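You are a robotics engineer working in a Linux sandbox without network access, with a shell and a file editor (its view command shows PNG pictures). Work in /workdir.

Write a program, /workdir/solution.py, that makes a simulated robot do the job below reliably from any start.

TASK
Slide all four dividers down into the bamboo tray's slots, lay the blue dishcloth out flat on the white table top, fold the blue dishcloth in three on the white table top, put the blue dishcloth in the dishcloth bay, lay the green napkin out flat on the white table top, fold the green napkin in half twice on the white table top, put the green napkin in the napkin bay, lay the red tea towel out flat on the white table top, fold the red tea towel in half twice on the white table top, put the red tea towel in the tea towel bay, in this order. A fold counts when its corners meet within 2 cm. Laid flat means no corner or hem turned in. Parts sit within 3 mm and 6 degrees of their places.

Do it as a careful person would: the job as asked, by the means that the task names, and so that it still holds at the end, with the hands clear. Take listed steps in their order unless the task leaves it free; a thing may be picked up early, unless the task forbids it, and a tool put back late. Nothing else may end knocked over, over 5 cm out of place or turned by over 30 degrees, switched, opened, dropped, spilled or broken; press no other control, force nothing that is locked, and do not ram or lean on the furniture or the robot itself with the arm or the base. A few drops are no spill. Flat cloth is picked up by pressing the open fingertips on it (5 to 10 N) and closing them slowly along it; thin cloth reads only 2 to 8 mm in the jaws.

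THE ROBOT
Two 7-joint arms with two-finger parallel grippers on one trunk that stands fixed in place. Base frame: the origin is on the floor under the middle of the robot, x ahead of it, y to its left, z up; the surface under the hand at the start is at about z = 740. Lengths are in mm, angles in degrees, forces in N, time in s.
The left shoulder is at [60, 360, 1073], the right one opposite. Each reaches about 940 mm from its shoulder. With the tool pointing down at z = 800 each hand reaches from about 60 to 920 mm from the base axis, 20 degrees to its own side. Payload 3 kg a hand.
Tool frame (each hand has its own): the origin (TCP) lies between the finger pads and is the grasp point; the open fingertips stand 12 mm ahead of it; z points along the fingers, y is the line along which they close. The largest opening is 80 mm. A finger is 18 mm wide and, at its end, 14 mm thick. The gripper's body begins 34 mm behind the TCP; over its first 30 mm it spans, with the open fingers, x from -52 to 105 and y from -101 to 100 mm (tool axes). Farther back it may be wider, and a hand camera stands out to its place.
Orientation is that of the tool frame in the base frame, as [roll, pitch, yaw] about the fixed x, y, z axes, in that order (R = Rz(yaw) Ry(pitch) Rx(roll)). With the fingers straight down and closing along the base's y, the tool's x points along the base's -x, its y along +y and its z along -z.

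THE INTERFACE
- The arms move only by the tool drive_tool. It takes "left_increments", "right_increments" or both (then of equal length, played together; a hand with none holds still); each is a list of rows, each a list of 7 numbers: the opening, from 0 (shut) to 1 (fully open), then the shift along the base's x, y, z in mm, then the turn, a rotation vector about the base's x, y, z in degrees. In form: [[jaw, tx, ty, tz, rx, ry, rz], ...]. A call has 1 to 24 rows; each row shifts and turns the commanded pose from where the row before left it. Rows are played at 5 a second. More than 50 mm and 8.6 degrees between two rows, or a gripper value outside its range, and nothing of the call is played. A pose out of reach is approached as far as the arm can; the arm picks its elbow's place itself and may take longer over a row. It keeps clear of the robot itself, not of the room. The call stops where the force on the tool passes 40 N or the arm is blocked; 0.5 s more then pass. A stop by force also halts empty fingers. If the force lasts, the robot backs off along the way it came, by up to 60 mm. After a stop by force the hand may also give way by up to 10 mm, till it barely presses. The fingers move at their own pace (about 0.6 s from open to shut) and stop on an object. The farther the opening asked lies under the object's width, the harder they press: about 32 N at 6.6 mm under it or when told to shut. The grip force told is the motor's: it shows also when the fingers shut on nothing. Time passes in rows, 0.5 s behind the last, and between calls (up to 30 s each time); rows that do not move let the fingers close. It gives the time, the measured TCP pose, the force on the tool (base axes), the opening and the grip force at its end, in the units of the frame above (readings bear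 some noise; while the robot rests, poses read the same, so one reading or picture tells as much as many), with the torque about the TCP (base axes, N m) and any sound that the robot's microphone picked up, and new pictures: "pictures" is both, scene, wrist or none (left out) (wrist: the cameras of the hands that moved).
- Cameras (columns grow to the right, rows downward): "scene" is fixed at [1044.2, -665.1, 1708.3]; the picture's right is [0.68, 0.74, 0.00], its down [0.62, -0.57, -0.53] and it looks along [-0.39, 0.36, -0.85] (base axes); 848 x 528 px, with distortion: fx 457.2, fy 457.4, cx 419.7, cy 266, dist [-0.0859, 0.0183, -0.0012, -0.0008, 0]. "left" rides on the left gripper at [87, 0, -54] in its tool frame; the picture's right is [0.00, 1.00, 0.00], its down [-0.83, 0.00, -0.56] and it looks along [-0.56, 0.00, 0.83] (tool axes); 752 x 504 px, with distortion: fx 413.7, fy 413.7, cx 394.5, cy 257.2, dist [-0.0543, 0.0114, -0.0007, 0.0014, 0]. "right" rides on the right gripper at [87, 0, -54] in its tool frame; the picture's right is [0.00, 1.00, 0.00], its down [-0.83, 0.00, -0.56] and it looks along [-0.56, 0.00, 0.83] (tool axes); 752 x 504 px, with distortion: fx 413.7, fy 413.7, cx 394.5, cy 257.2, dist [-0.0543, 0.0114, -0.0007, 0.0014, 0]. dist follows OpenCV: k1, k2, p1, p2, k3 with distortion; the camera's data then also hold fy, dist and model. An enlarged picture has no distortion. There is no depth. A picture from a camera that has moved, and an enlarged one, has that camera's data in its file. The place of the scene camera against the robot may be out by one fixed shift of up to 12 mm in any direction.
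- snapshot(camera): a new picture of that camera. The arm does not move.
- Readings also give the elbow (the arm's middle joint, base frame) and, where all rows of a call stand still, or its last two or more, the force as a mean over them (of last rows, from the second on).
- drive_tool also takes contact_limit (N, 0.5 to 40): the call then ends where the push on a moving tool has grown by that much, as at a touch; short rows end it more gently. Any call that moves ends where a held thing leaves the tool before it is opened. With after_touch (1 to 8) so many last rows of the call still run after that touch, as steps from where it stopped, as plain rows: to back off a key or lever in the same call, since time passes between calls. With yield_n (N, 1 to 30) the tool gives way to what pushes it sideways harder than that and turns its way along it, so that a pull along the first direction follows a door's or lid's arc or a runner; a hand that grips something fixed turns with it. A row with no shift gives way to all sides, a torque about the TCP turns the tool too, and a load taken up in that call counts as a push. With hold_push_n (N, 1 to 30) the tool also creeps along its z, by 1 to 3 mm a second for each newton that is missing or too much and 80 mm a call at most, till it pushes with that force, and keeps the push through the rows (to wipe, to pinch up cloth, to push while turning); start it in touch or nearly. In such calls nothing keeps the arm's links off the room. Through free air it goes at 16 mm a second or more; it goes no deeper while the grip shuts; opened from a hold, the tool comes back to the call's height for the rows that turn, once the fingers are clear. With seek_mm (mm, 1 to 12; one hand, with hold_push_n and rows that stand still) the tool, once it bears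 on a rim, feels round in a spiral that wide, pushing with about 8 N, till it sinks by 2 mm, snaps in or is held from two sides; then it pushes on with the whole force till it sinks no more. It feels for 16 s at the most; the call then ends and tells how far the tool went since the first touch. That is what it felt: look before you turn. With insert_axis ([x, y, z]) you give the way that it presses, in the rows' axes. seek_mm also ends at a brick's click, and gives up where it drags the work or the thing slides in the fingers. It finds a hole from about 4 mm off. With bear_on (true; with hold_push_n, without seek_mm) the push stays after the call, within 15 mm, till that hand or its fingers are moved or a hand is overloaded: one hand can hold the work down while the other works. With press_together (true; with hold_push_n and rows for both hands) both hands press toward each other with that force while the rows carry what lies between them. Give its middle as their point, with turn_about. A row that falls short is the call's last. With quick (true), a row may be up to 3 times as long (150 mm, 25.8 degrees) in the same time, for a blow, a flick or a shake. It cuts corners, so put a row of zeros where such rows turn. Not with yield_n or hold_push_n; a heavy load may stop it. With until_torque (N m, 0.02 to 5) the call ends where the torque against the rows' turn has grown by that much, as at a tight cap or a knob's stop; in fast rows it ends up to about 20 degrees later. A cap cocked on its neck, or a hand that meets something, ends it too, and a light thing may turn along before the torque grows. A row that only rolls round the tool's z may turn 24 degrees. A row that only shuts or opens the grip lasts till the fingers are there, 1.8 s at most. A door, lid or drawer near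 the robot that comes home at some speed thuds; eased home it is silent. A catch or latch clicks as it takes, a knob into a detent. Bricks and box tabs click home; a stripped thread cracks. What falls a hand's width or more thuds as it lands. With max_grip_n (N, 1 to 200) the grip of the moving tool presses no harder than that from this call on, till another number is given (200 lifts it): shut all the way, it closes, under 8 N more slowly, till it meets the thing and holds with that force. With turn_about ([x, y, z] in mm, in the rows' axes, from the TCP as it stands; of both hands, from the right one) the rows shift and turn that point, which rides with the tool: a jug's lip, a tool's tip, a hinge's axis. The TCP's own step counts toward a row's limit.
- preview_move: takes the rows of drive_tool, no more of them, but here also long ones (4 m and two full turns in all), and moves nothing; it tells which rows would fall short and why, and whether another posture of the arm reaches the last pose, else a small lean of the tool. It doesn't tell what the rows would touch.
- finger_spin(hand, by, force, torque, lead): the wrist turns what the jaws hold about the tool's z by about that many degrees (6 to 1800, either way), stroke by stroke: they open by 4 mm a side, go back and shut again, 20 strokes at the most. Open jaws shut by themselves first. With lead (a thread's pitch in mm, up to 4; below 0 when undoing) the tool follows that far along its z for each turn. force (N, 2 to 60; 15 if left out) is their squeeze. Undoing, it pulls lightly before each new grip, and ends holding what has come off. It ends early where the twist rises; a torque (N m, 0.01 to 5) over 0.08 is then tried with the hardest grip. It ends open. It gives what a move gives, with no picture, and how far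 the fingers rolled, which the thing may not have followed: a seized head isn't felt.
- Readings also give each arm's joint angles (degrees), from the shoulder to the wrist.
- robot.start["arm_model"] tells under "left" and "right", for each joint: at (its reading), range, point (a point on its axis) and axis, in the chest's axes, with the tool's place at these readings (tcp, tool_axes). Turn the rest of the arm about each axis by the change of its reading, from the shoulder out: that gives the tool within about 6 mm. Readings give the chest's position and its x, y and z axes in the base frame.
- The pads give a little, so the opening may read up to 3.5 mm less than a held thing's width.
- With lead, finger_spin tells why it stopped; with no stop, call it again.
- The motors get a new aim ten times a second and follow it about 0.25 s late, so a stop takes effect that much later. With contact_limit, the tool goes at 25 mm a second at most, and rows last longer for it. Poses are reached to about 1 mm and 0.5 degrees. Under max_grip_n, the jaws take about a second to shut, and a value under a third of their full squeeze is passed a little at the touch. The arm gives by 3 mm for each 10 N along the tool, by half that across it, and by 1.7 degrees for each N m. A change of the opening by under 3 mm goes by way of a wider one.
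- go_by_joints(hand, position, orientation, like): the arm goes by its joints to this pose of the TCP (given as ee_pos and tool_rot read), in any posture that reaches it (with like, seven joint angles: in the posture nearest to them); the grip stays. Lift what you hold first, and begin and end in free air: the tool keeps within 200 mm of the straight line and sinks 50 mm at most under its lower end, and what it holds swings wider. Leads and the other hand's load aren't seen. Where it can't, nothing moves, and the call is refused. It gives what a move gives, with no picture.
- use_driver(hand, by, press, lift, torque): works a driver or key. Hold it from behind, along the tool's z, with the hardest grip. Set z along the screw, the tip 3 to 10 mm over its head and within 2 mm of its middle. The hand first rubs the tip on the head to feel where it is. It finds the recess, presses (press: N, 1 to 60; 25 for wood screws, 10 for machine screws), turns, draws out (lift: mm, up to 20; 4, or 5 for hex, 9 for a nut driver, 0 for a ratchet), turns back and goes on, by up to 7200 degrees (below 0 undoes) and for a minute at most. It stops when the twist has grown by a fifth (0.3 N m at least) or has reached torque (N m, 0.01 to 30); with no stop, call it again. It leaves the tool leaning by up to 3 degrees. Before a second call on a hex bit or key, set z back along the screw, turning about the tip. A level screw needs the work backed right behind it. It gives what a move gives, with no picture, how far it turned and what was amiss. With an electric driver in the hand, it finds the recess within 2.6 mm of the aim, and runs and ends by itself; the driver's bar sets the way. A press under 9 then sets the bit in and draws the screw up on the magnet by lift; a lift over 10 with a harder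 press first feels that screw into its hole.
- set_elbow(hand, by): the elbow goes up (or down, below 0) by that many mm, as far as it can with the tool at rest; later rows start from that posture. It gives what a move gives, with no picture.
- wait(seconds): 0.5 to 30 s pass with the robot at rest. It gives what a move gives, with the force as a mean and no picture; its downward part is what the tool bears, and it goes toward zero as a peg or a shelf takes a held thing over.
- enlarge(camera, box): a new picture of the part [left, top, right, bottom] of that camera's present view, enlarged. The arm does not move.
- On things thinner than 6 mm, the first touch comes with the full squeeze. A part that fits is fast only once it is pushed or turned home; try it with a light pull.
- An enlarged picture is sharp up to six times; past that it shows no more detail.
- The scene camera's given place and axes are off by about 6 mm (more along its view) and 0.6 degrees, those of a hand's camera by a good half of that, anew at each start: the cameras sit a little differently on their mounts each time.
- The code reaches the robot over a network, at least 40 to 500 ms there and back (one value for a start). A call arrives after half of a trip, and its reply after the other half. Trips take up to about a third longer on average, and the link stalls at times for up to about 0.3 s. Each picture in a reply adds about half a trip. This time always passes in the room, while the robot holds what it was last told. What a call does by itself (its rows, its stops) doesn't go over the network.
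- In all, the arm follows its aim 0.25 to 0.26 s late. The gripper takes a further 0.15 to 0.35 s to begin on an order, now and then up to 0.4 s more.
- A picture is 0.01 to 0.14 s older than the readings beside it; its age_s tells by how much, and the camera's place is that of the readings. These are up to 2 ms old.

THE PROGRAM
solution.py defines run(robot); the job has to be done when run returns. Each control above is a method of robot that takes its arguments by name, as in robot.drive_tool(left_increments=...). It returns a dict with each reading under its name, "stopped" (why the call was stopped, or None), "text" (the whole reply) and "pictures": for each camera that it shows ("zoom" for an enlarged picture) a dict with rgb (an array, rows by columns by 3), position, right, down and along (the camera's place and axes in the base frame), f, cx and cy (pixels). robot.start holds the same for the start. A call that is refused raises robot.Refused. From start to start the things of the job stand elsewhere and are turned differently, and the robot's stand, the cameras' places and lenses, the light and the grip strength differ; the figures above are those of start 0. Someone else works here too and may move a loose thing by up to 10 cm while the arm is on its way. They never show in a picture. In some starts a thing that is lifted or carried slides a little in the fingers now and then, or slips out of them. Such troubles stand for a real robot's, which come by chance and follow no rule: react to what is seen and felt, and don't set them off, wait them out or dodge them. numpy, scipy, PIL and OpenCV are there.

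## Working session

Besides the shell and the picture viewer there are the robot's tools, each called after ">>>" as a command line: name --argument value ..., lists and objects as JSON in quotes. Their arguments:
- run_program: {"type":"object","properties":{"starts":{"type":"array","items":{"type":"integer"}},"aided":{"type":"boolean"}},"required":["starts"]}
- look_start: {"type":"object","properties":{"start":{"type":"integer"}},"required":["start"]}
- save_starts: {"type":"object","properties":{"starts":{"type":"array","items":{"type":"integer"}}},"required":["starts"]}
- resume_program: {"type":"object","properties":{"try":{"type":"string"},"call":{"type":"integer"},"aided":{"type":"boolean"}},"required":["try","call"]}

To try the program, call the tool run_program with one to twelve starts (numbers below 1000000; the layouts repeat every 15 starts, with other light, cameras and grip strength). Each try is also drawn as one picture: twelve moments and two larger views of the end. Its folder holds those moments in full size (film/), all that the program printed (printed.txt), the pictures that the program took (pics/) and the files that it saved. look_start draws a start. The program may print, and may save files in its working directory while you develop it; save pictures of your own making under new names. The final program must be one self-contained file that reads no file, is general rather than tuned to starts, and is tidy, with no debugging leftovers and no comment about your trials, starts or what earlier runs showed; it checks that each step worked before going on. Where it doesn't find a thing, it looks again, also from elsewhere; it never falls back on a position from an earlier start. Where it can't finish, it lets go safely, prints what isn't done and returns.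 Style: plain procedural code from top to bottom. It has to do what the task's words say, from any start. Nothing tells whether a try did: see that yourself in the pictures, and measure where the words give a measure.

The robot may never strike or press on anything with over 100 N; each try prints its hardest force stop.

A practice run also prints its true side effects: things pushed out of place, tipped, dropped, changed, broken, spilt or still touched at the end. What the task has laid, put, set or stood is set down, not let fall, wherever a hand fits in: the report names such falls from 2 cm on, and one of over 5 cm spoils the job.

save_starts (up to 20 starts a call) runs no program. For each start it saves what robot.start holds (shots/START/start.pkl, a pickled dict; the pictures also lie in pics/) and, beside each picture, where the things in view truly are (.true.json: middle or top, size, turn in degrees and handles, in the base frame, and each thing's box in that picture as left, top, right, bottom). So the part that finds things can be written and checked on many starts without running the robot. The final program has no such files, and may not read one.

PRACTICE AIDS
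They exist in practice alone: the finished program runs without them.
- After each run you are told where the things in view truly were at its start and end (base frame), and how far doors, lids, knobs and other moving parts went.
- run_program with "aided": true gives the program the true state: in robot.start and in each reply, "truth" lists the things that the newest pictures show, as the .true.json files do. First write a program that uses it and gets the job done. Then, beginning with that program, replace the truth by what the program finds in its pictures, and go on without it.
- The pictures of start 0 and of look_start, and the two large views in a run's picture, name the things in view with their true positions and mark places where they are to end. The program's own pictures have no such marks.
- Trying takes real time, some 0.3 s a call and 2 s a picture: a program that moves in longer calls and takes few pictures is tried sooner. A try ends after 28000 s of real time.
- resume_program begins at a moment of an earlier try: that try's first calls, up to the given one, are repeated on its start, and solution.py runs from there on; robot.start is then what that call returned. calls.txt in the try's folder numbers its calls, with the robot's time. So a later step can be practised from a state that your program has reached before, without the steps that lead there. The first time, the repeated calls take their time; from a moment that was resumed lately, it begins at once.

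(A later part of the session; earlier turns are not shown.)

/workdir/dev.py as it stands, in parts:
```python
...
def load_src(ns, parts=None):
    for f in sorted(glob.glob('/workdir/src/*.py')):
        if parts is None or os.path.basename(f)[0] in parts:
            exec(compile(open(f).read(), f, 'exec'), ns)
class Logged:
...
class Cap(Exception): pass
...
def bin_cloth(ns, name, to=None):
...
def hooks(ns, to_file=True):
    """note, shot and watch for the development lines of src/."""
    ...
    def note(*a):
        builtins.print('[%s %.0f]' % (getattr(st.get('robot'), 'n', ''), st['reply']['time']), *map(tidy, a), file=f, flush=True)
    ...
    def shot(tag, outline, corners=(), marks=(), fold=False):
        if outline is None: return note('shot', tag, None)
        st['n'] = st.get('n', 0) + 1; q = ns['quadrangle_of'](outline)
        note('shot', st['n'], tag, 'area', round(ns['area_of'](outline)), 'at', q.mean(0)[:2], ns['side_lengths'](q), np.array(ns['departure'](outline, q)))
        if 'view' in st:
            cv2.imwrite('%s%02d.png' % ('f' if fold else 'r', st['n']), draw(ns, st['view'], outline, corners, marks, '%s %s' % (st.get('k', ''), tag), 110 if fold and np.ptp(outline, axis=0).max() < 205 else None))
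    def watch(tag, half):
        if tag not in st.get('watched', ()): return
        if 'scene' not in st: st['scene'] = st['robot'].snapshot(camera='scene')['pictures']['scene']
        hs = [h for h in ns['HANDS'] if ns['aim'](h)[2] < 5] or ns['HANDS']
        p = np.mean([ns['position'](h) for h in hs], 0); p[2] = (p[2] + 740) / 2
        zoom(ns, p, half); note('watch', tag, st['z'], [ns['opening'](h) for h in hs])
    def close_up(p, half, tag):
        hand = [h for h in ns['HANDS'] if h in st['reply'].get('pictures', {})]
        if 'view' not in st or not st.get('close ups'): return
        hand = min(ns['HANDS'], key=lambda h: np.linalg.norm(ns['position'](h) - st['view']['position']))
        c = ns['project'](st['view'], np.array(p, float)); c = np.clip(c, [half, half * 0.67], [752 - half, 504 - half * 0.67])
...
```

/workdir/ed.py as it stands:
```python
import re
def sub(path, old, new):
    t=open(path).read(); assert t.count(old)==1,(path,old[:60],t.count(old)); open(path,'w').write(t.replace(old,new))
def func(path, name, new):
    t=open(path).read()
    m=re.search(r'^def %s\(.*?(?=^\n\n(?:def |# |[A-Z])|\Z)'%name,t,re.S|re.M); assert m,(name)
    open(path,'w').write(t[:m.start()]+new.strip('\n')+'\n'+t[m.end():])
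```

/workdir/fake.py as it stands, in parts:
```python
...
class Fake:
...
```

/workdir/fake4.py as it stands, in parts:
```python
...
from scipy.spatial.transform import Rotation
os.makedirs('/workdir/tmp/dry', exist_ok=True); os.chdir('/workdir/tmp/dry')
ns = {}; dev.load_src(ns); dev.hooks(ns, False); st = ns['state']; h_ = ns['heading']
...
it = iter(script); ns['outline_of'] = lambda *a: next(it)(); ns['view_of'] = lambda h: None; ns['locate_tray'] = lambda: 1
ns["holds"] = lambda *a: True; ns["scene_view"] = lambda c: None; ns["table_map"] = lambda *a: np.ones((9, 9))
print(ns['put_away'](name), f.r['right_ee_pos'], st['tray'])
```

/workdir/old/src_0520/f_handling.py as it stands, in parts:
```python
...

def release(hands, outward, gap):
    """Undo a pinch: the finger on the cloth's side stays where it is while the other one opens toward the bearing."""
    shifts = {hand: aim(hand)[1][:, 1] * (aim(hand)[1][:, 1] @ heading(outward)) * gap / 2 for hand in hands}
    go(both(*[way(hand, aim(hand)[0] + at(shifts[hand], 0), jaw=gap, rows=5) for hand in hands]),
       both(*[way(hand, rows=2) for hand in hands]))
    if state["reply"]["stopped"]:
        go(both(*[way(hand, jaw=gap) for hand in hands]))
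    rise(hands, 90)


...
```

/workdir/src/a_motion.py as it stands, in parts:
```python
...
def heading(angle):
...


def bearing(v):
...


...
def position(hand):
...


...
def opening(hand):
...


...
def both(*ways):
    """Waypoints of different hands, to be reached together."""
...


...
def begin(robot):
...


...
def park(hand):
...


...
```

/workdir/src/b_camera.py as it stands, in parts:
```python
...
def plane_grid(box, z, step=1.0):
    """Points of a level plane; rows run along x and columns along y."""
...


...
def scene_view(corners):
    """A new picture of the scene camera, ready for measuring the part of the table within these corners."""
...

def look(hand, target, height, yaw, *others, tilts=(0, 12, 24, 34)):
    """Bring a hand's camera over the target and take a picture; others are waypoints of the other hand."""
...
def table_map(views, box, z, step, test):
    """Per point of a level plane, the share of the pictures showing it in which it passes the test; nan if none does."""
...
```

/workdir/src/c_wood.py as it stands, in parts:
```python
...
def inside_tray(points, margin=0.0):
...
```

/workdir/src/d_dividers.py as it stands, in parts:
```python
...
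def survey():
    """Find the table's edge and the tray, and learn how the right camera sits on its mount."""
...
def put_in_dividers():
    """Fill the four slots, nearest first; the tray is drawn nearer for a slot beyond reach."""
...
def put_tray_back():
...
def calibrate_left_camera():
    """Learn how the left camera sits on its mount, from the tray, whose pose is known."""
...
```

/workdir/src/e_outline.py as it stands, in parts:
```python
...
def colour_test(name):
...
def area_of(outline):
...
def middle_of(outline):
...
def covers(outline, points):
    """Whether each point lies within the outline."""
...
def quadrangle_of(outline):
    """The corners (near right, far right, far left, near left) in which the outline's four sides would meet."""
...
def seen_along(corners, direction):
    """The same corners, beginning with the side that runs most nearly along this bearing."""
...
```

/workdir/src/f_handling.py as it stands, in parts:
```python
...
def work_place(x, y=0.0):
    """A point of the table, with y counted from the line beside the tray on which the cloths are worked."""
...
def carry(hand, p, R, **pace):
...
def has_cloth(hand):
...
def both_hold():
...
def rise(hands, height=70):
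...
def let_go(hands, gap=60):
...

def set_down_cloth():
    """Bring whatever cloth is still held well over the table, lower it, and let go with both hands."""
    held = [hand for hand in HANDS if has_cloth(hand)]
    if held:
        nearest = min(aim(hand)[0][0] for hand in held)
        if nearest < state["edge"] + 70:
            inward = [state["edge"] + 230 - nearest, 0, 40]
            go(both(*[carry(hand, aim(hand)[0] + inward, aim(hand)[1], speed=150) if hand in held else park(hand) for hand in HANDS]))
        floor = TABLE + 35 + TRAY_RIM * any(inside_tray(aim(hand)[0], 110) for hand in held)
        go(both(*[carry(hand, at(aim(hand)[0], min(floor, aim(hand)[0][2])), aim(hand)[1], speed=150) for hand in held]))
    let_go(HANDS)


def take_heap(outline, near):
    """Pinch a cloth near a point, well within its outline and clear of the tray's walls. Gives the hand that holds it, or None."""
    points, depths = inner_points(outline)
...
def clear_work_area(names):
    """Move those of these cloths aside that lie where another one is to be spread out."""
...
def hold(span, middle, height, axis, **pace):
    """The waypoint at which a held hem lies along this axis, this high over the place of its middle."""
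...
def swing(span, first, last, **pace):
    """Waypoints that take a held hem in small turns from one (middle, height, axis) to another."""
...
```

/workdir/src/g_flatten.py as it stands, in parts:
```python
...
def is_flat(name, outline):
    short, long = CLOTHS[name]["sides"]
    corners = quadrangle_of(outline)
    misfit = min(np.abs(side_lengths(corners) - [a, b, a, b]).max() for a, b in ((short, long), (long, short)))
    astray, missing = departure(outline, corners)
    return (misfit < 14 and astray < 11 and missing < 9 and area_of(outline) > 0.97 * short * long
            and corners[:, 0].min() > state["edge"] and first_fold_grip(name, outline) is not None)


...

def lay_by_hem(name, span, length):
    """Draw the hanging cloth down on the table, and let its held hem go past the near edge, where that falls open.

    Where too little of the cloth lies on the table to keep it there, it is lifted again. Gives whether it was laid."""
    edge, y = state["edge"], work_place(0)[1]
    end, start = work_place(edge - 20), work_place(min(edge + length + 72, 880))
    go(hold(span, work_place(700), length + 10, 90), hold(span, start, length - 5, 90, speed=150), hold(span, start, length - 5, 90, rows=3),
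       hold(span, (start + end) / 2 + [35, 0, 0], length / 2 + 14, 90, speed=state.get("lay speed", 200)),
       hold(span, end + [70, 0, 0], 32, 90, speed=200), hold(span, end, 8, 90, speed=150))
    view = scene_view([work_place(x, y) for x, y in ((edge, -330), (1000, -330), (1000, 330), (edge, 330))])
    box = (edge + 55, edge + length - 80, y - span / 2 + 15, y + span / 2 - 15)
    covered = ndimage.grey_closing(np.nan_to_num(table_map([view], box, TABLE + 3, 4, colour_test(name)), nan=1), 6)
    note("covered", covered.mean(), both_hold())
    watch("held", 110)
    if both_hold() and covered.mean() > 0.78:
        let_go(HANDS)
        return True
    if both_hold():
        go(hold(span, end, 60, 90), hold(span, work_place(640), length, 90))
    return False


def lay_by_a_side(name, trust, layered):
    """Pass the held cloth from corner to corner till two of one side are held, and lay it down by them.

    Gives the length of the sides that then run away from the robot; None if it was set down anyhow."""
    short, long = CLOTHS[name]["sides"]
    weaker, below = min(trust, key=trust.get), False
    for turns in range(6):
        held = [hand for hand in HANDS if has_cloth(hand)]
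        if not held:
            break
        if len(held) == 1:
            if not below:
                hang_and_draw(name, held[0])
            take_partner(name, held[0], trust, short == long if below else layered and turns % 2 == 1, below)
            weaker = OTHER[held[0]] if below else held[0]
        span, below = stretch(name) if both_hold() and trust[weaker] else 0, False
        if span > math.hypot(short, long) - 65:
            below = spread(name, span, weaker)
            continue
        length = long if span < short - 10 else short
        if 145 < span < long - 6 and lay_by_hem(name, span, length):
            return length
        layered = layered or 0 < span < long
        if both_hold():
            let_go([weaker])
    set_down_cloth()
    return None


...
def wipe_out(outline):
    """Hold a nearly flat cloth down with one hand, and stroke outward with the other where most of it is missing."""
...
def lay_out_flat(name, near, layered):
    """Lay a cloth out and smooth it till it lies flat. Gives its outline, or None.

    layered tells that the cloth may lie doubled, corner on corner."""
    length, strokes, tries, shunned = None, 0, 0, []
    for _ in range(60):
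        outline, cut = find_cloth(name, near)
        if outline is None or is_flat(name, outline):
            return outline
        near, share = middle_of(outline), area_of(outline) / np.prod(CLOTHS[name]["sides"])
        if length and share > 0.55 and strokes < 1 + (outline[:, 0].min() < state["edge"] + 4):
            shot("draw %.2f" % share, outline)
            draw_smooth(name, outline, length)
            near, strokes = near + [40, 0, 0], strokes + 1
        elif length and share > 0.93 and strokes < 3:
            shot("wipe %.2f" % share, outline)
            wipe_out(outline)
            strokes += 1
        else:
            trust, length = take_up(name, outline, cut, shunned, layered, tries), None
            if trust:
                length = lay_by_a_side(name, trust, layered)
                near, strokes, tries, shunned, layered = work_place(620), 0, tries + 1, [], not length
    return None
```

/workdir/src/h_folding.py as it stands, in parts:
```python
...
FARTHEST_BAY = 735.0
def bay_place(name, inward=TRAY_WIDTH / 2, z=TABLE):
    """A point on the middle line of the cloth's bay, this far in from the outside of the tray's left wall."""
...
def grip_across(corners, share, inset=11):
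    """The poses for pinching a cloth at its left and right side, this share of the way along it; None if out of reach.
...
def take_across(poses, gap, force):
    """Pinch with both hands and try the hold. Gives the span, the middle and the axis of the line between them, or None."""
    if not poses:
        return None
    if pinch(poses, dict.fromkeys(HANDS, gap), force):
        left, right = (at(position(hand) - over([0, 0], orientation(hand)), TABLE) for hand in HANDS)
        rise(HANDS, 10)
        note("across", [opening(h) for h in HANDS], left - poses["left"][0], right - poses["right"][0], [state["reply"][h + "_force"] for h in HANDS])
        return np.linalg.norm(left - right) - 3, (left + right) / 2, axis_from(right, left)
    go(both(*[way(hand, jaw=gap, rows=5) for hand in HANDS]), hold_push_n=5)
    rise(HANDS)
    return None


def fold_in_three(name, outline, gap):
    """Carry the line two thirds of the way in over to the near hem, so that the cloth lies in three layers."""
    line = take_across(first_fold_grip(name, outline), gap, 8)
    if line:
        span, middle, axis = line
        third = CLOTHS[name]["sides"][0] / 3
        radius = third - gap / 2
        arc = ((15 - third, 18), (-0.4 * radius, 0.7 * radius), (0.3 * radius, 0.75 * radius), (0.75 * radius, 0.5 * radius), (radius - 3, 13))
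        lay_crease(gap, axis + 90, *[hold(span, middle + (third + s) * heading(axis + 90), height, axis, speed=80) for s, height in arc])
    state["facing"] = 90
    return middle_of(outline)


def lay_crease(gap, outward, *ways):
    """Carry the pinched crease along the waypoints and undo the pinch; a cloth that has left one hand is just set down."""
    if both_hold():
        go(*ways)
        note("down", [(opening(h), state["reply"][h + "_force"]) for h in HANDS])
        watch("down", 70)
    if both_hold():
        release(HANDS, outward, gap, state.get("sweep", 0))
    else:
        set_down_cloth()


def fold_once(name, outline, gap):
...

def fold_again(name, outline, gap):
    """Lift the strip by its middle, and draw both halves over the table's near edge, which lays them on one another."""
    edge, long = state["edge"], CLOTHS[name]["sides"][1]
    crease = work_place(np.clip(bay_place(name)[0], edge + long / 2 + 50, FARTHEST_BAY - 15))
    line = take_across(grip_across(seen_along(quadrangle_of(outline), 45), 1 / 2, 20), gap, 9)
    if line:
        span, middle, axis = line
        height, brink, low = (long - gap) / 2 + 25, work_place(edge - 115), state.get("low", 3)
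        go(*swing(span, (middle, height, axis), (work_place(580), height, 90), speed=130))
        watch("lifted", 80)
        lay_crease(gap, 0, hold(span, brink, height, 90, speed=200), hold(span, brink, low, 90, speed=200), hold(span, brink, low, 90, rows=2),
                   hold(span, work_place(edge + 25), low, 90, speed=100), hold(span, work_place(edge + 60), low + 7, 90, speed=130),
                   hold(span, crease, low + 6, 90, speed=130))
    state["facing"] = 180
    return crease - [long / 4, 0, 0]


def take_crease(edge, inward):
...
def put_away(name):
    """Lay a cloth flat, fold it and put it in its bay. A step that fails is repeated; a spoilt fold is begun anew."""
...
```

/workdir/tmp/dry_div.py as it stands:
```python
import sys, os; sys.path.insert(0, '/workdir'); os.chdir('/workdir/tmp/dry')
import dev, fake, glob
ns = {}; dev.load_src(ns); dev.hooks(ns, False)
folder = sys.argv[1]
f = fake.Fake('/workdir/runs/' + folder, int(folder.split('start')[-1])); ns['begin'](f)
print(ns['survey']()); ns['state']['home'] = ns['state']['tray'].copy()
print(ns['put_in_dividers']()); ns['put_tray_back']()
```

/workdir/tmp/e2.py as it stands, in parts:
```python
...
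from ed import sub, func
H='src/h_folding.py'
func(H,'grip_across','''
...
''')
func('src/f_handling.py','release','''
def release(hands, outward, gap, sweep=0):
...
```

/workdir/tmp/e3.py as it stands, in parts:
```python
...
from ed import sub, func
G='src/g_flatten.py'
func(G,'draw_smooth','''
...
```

```bash
cd /workdir && cp -r src old/src_0625 && cat > tmp/e1.py <<'EOF'
import sys; sys.path.insert(0,'/workdir')
from ed import *
import re
F,G,H='src/f_handling.py','src/g_flatten.py','src/h_folding.py'
func(F,'release','''
def release(hands, outward, gap):
    """Undo a pinch: the finger on the cloth's side stays where it is while the other one opens toward the bearing."""
    shifts = {hand: at(aim(hand)[1][:, 1] * (aim(hand)[1][:, 1] @ heading(outward)), 0) for hand in hands}
    if go(both(*[way(hand, aim(hand)[0] + shifts[hand] * gap / 2, jaw=gap, rows=5) for hand in hands]),
          both(*[way(hand, rows=2) for hand in hands]))["stopped"]:
        go(both(*[way(hand, jaw=gap) for hand in hands]))
    rise(hands, 90)
''')
func(F,'set_down_cloth','''
def set_down_cloth():
    """Bring whatever cloth is still held well over the table, lower it, and let go with both hands."""
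    for _ in range(3):
        held = [hand for hand in HANDS if has_cloth(hand)]
        nearest = min((position(hand)[0] for hand in held), default=np.inf)
        if nearest < state["edge"] + 90:
            rise(held, 70)
            inward = [state["edge"] + 230 - nearest, 0, 0]
            go(both(*[carry(hand, aim(hand)[0] + inward, aim(hand)[1], speed=150) if hand in held else park(hand) for hand in HANDS]))
    if held:
        floor = TABLE + 35 + TRAY_RIM * any(inside_tray(aim(hand)[0], 110) for hand in held)
        go(both(*[carry(hand, at(aim(hand)[0], min(floor, aim(hand)[0][2])), aim(hand)[1], speed=150) for hand in held]))
    let_go(HANDS)
''')
sub(G,'''misfit < 14 and astray < 11 and missing < 9 and area_of(outline) > 0.97 * short * long''','''misfit < 14 and astray < 11 and missing < 8.5 and area_of(outline) > 0.955 * short * long''')
func(G,'lay_by_hem','''
def share_on_table(name, span, length):
    """How much of the table behind a hem that is held at the near edge the cloth covers; the arms may hide a part of it."""
    edge, y = state["edge"], work_place(0)[1]
    view = scene_view([work_place(x, side) for x, side in ((edge, -330), (1000, -330), (1000, 330), (edge, 330))])
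    box = (edge + 20, edge + length, y - span / 2 - 50, y + span / 2 + 50)
    cloth = ndimage.binary_opening(table_map([view], box, TABLE + 3, 4, colour_test(name)) > 0.5)
    points = np.r_[plane_grid(box, TABLE, 4)[cloth], [position(hand) for hand in HANDS]]
    behind = plane_grid((edge + 55, edge + length - 80, y - span / 2 + 15, y + span / 2 - 15), TABLE, 4)
    return covers(cv2.convexHull(np.float32(points[:, :2]))[:, 0], behind).mean()


def lay_by_hem(name, span, length):
    """Draw the hanging cloth down on the table, and let its held hem go past the near edge, where that falls open.

    Where too little of the cloth lies on the table to keep it there, it is lifted again. Gives whether it was laid."""
    start, end = work_place(880), work_place(state["edge"] - 20)
    shallow = min(150, (start - end)[0] + 12 - length)
    go(hold(span, work_place(700), length + 10, 90), hold(span, start, length - 5, 90, speed=150), hold(span, start, length - 5, 90, rows=3))
    if both_hold():
        go(hold(span, start - [shallow, 0, 0], length - 50, 90, speed=state.get("lay speed", 400)), hold(span, end + [70, 0, 0], 32, 90, speed=300),
           hold(span, end, 8, 90, speed=150))
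    covered = share_on_table(name, span, length)
    note("covered", covered, both_hold())
    watch("held", 110)
    if both_hold() and covered > 0.78:
        let_go(HANDS)
        return True
    if both_hold():
        go(hold(span, end, 60, 90), hold(span, work_place(640), length, 90))
    return False
''')
t=open(G).read()
m=re.search(r'^def wipe_out\(.*?(?=^def )',t,re.S|re.M); t=t[:m.start()]+t[m.end():]
open(G,'w').write(t)
sub(G,'''        elif length and share > 0.93 and strokes < 3:
            shot("wipe %.2f" % share, outline)
            wipe_out(outline)
            strokes += 1
''','')
sub(H,'np.linalg.norm(left - right) - 3,','np.linalg.norm(left - right) + 1,')
func(H,'lay_crease','''
def lay_crease(gap, outward, *ways):
    """Carry the pinched crease along the waypoints and undo the pinch; a cloth that doesn't get there is just set down."""
    if both_hold():
        go(*ways)
        note("down", [(opening(h), state["reply"][h + "_force"]) for h in HANDS], (state["reply"]["stopped"] or "")[:60])
        watch("down", 70)
    if both_hold() and all(np.linalg.norm(position(hand) - ways[-1][hand][0]) < 25 for hand in HANDS):
        release(HANDS, outward, gap)
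    else:
        set_down_cloth()
''')
func(H,'fold_again','''
def fold_again(name, outline, gap):
    """Lift the strip by its middle, and draw both halves over the table's near edge, which lays them on one another."""
    edge, long = state["edge"], CLOTHS[name]["sides"][1]
    crease = work_place(np.clip(bay_place(name)[0], edge + long / 2 + 50, FARTHEST_BAY - 15))
    line = take_across(grip_across(seen_along(quadrangle_of(outline), 45), 1 / 2 - state.get("bias2", 3) / long, 20), gap, 9)
    if line:
        span, middle, axis = line
        height, brink = (long - gap) / 2 + 25, work_place(edge - 115)
        go(*swing(span, (middle, height, axis), (work_place(580), height, 90), speed=130))
        watch("lifted", 80)
        lay_crease(gap, 0, hold(span, brink, height, 90, speed=200), hold(span, brink, 10, 90, speed=200), hold(span, brink, 10, 90, rows=2),
                   hold(span, work_place(edge - 35), 9, 90, speed=100), hold(span, work_place(edge + 25), 8, 90, speed=60),
                   hold(span, work_place(edge + 60), 10, 90, speed=130), hold(span, crease, 9, 90, speed=130))
    state["facing"] = 180
    return crease - [long / 4, 0, 0]
''')
EOF
python3 tmp/e1.py && diff old/src_0520/h_folding.py src/h_folding.py | head -120; sed -i 's/ns\["scene_view"\] = lambda c: None; ns\["table_map"\] = lambda \*a: np.ones((9, 9))/ns["share_on_table"] = lambda *a: 1.0/' fake4.py; for a in "0 -505" "1 -455" "2 -555" "2 -505 p"; do python3 fake4.py $a 2>&1 | grep -v '^\[' | sort | uniq -c | tail -12; done
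```

```text
13,14c13,16
< def grip_across(corners, share):
<     """The poses for pinching a cloth at its left and right side, this share of the way along it; None if out of reach."""
---
> def grip_across(corners, share, inset=11):
>     """The poses for pinching a cloth at its left and right side, this share of the way along it; None if out of reach.
> 
>     inset is how far in from its side the right hand pinches."""
17c19
<     spots = {"left": at(left - 11 * heading(axis), TABLE), "right": at(right + 11 * heading(axis), TABLE)}
---
>     spots = {"left": at(left - 11 * heading(axis), TABLE), "right": at(right + inset * heading(axis), TABLE)}
29c31
<     grips = [grip_across(c, 1 / 2) for c in turned if side_lengths(c)[3] > long - 30]
---
>     grips = [grip_across(c, 1 / 2 + state.get("bias", 5) / short) for c in turned if side_lengths(c)[3] > long - 30]
34,38c36,45
<     """Pinch with both hands. Gives the span, the middle and the axis of the line between them, or None."""
<     if poses and pinch(poses, dict.fromkeys(HANDS, gap), force):
<         left, right = poses["left"][0], poses["right"][0]
<         return np.linalg.norm(left - right) - 2, (left + right) / 2, axis_from(right, left)
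<     let_go(HANDS, gap)
---
>     """Pinch with both hands and try the hold. Gives the span, the middle and the axis of the line between them, or None."""
>     if not poses:
>         return None
>     if pinch(poses, dict.fromkeys(HANDS, gap), force):
>         left, right = (at(position(hand) - over([0, 0], orientation(hand)), TABLE) for hand in HANDS)
>         rise(HANDS, 10)
>         note("across", [opening(h) for h in HANDS], left - poses["left"][0], right - poses["right"][0], [state["reply"][h + "_force"] for h in HANDS])
>         return np.linalg.norm(left - right) + 1, (left + right) / 2, axis_from(right, left)
>     go(both(*[way(hand, jaw=gap, rows=5) for hand in HANDS]), hold_push_n=5)
>     rise(HANDS)
56c63
<     """Carry the pinched crease along the waypoints and undo the pinch; a cloth that has left one hand is just set down."""
---
>     """Carry the pinched crease along the waypoints and undo the pinch; a cloth that doesn't get there is just set down."""
58a66
>         note("down", [(opening(h), state["reply"][h + "_force"]) for h in HANDS], (state["reply"]["stopped"] or "")[:60])
60c68
<     if both_hold():
---
>     if both_hold() and all(np.linalg.norm(position(hand) - ways[-1][hand][0]) < 25 for hand in HANDS):
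84,86c92,94
<     long = CLOTHS[name]["sides"][1]
<     crease = work_place(np.clip(bay_place(name)[0], state["edge"] + long / 2 + 50, FARTHEST_BAY - 15))
<     line = take_across(grip_across(seen_along(quadrangle_of(outline), 45), 1 / 2), gap, 9)
---
>     edge, long = state["edge"], CLOTHS[name]["sides"][1]
>     crease = work_place(np.clip(bay_place(name)[0], edge + long / 2 + 50, FARTHEST_BAY - 15))
>     line = take_across(grip_across(seen_along(quadrangle_of(outline), 45), 1 / 2 - state.get("bias2", 3) / long, 20), gap, 9)
89c97
<         height, brink = (long - gap) / 2 + 25, work_place(state["edge"] - 90)
---
>         height, brink = (long - gap) / 2 + 25, work_place(edge - 115)
92,93c100,102
<         lay_crease(gap, 0, hold(span, brink, height, 90, speed=200), hold(span, brink, 14, 90, speed=200), hold(span, brink, 14, 90, rows=2),
<                    hold(span, crease - [40, 0, 0], 14, 90, speed=130), hold(span, crease, 7, 90, speed=100))
---
>         lay_crease(gap, 0, hold(span, brink, height, 90, speed=200), hold(span, brink, 10, 90, speed=200), hold(span, brink, 10, 90, rows=2),
>                    hold(span, work_place(edge - 35), 9, 90, speed=100), hold(span, work_place(edge + 25), 8, 90, speed=60),
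>                    hold(span, work_place(edge + 60), 10, 90, speed=130), hold(span, crease, 9, 90, speed=130))
167c176
<     if fits_size(outline, short / 2, long, slack - 0.2):
---
>     if fits_size(outline, short / 2, long, slack + 0.2):
186c195
<                 near = fold_in_three(name, outline, 42 + 5 * repeats)
---
>                 near = fold_in_three(name, outline, CLOTHS[name]["gap"] + 5 * repeats)
188c197
<                 near = fold_once(name, outline, 42 + 5 * repeats)
---
>                 near = fold_once(name, outline, CLOTHS[name]["gap"] + 5 * repeats)
      1 in its bay [533.6, -505.0, 1046.4] [ 752. -505.  740.    0.    0.    0.]
      1    lean right (32, array([ 880.,  -57., 1000.])) lay_by_hem
      1 in its bay [683.6, -455.0, 1046.4] [ 752. -455.  740.    0.    0.    0.]
      1    lean left (33, array([ 616., -227., 1197.])) hang_and_draw
      1    lean left (34, array([866.,  16., 889.])) fold_once
      2    lean left (36, array([ 609., -259., 1231.])) hang_and_draw
      1 in its bay [693.6, -555.0, 1046.4] [ 585. -555.  740.    0.    0.    0.]
      1    OUT OF REACH right (-2.179353143529397, array([791.,  43., 764.]), 24) press_on
      1    OUT OF REACH right (-2.1857478060209132, array([791.,  43., 764.]), 24) pinch
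      1    OUT OF REACH right (-2.1857478060209132, array([791.,  43., 764.]), 24) press_on
      1    lean left (32, array([833.,  -2., 764.])) pinch
      1    lean left (33, array([833.,  -2., 797.])) fold_once
      1    lean left (34, array([ 880.,  113., 1120.])) lay_by_hem
      1    lean left (36, array([833.,  -2., 774.])) rise
      1    lean right (34, array([ 880., -113., 1120.])) lay_by_hem
      1 in its bay [693.6, -505.0, 1046.4] [ 585. -505.  740.    0.    0.    0.]
```

```bash
cd /workdir && cat > exp9.py <<'EOF'
import sys, time, os, traceback
sys.path.insert(0, '/workdir')
import dev
dev.load_src(globals()); dev.hooks(globals())
plain_shot = shot
def shot(tag, outline, corners=(), marks=(), fold=False):
    plain_shot(tag, outline, corners, marks, fold)
    if fold and outline is not None:
        if not tag.startswith('crumpled'):
            close_up(middle_of(outline), 0.62 * np.ptp(outline, axis=0).max() + 40, 't')
        if tag.startswith(('folded once >', 'folded >')) and np.ptp(outline, axis=0).max() < 260:
            q = quadrangle_of(outline); corner = q[0] if tag.startswith('folded once') else q[3]
            if tag.startswith('folded once'):
                look('right', corner + [25, 25, 0], 170, 45, tilts=(48,)); close_up(corner + [35, 35, 0], 230, 'o')
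        if tag.endswith('> flat'):
            state['cycle'] = c = state.get('cycle', state['k'] // 2) + 1
            state.update({'bias': (4, 7)[c % 2], 'bias2': (3, 7)[c // 2 % 2]}); note('VARIANT', {v: state[v] for v in ('bias', 'bias2')})
        state['robot'].cap = max(state['robot'].cap, min(state['robot'].now + 110, 950)) if not tag.endswith(('crumpled', 'bay')) else state['robot'].cap
def run(robot):
    robot = dev.Logged(robot); begin(robot)
    k = state['k'] = int(os.getcwd().split('start')[-1])
    names = list(CLOTHS); n = 1 + k % 2
    state['watched'] = ('lifted', 'down', 'towed'); state['close ups'] = True
    try:
        survey(); state['home'] = state['tray'].copy()
        robot.cap = 450
        try:
            note('DIVIDERS', put_in_dividers()); put_tray_back()
        except dev.Cap:
            robot.cap = 1e9; note('DIVIDERS capped'); let_go(HANDS)
        robot.cap = 1e9
        calibrate_left_camera()
        for other in names[:n]: dev.bin_cloth(globals(), other)
        robot.cap = 740
        for j in range(n, 3):
            if robot.now > 600 and j > n: break
            note('CLOTH', names[j])
            clear_work_area(names[j + 1:])
            result = put_away(names[j]); note('RESULT', names[j], result)
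            if result != 'in its bay': break
        robot.cap = 1e9
        put_tray_back()
    except dev.Cap:
        note('CAPPED')
    except Exception:
        note(traceback.format_exc())
EOF
cp exp9.py solution.py; python3 -c "
import ast;ast.parse(open('solution.py').read())"; python3 tmp/dry_div.py 031_start100 2>&1 | tail -5
```

```text
Traceback (most recent call last):
  File "/workdir/tmp/dry_div.py", line 6, in <module>
    print(ns['survey']()); ns['state']['home'] = ns['state']['tray'].copy()
                                                 ~~~~~~~~~~~^^^^^^^^
KeyError: 'tray'
```

```bash
cd /workdir && cat tmp/dry_div.py; cat fake.py; grep -c calibrated runs/033_*/notes.txt
```

```text
import sys, os; sys.path.insert(0, '/workdir'); os.chdir('/workdir/tmp/dry')
import dev, fake, glob
ns = {}; dev.load_src(ns); dev.hooks(ns, False)
folder = sys.argv[1]
f = fake.Fake('/workdir/runs/' + folder, int(folder.split('start')[-1])); ns['begin'](f)
print(ns['survey']()); ns['state']['home'] = ns['state']['tray'].copy()
print(ns['put_in_dividers']()); ns['put_tray_back']()
"""A stand-in robot that replays a run's pictures by nearest camera place: catches crashes before a real run."""
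import glob, json, pickle, sys, numpy as np, dev
from scipy.spatial.transform import Rotation
class Fake:
    class Refused(Exception): pass
    def __init__(s, folder, start, width=lambda s, h: 12):
        s.start = pickle.load(open(f'/workdir/shots/{start % 15}/start.pkl', 'rb')); s.r = dict(s.start); s.width = width
        s.files = {h: sorted(glob.glob(f'{folder}/pics/*_{h}.png')) for h in ('left', 'right')}
        s.meta = {h: [json.load(open(f[:-4] + '.json')) for f in s.files[h]] for h in s.files}
    def drive_tool(s, pictures=None, **kw):
        r = dict(s.r); r['pictures'] = {}; r['stopped'] = None; r['text'] = ''
        for h in ('left', 'right'):
            rows = kw.get(h + '_increments')
            if not rows: continue
            assert len(rows) <= 24
            p = np.array(r[h + '_ee_pos']); R = Rotation.from_euler('xyz', r[h + '_tool_rot'], degrees=True)
            k = 3 if kw.get('quick') else 1
            for row in rows:
                assert np.linalg.norm(row[1:4]) <= 50 * k + 1e-6 and np.linalg.norm(row[4:]) <= 8.6 * k, row
                p = p + row[1:4]; R = Rotation.from_rotvec(row[4:], degrees=True) * R
            r[h + '_ee_pos'] = p.round(1).tolist(); r[h + '_tool_rot'] = R.as_euler('xyz', degrees=True).round(1).tolist()
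            r[h + '_grip_width'] = max(80 * rows[-1][0], s.width(s, h))
            if pictures:
                eye = p + R.apply([87, 0, -54]); right = R.apply([0, 1, 0])
                i = int(np.argmin([np.linalg.norm(eye - m['position']) + 300 * np.linalg.norm(right - m['right']) for m in s.meta[h]]))
                r['pictures'][h] = dev.load(s.files[h][i])
        s.r = r
        return r
if __name__ == '__main__':
    import os
    ns = {}; exec(open('/workdir/solution.py').read().replace('dev.quiet(globals())', 'np.set_printoptions(precision=1, suppress=True, linewidth=200)'), ns)
    f = Fake(os.path.abspath(sys.argv[1]), int(sys.argv[1].split('start')[-1])); os.chdir('/workdir/tmp'); ns['run'](f)
runs/033_start120/notes.txt:1
runs/033_start121/notes.txt:1
runs/033_start122/notes.txt:1
runs/033_start123/notes.txt:1
runs/033_start124/notes.txt:1
runs/033_start125/notes.txt:1
runs/033_start126/notes.txt:1
runs/033_start127/notes.txt:1
runs/033_start128/notes.txt:1
runs/033_start129/notes.txt:1
runs/033_start130/notes.txt:1
runs/033_start131/notes.txt:1
```

```bash
cd /workdir && cat > tmp/dry_div2.py <<'EOF'
import sys, os; sys.path.insert(0, '/workdir'); os.chdir('/workdir/tmp/dry')
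import dev, fake, glob, numpy as np, re
ns = {}; dev.load_src(ns); dev.hooks(ns, False); st = ns['state']
folder = sys.argv[1]
f = fake.Fake('/workdir/runs/' + folder, int(folder.split('start')[-1])); ns['begin'](f)
line=[l for l in open('/workdir/runs/%s/notes.txt'%folder) if 'calibrated' in l][0]
g=[np.array(x.split(),float) for x in re.findall(r'\[([-0-9. e]+)\]',line)[1:]]
st['tray']=g[0]; st['mount']['right']=g[1]; st['edge']=460; st['way round']=1; st['home']=st['tray'].copy()
print(ns['put_in_dividers']()); ns['put_tray_back']()
EOF
timeout 500 python3 tmp/dry_div2.py 031_start100 2>&1 | cut -c1-170 | tail -12
```

```text
[ 0] pick [ 531.  -115.    73.5] 66 27 29 5 5
[ 0] insert 1 -1.2 [ 0.  -0.3 -6. ] [-0.8  0.3  1.  -0.1] [-0.8  0.3  1.  -0.1] -0.01 12
[ 0] tray [ 751.3 -453.7    0.3] 127
[ 0] pick [ 680.5 -103.5   91.7] 68 29 29 5 5
[ 0] insert 2 -1.2 [ 0.  -0.3 -6. ] [-0.8  0.3  1.  -0.1] [-0.8  0.3  1.  -0.1] -0.01 12
[ 0] tray [ 751.3 -453.7    0.3] 127
[ 0] tray [ 596.9 -425.5    3.3] 134
[ 0] pick [ 735.3 -109.8   93.2] 65 26 34 10 0
[ 0] insert 3 -1.2 [ 0.  -0.3 -6. ] [-0.8  0.3  1.  -0.1] [-0.8  0.3  1.  -0.1] -0.01 12
True
[ 0] tray [ 597.1 -425.5    3.3] 121
[ 0] tray [ 751.6 -453.7    0.3] 103
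```

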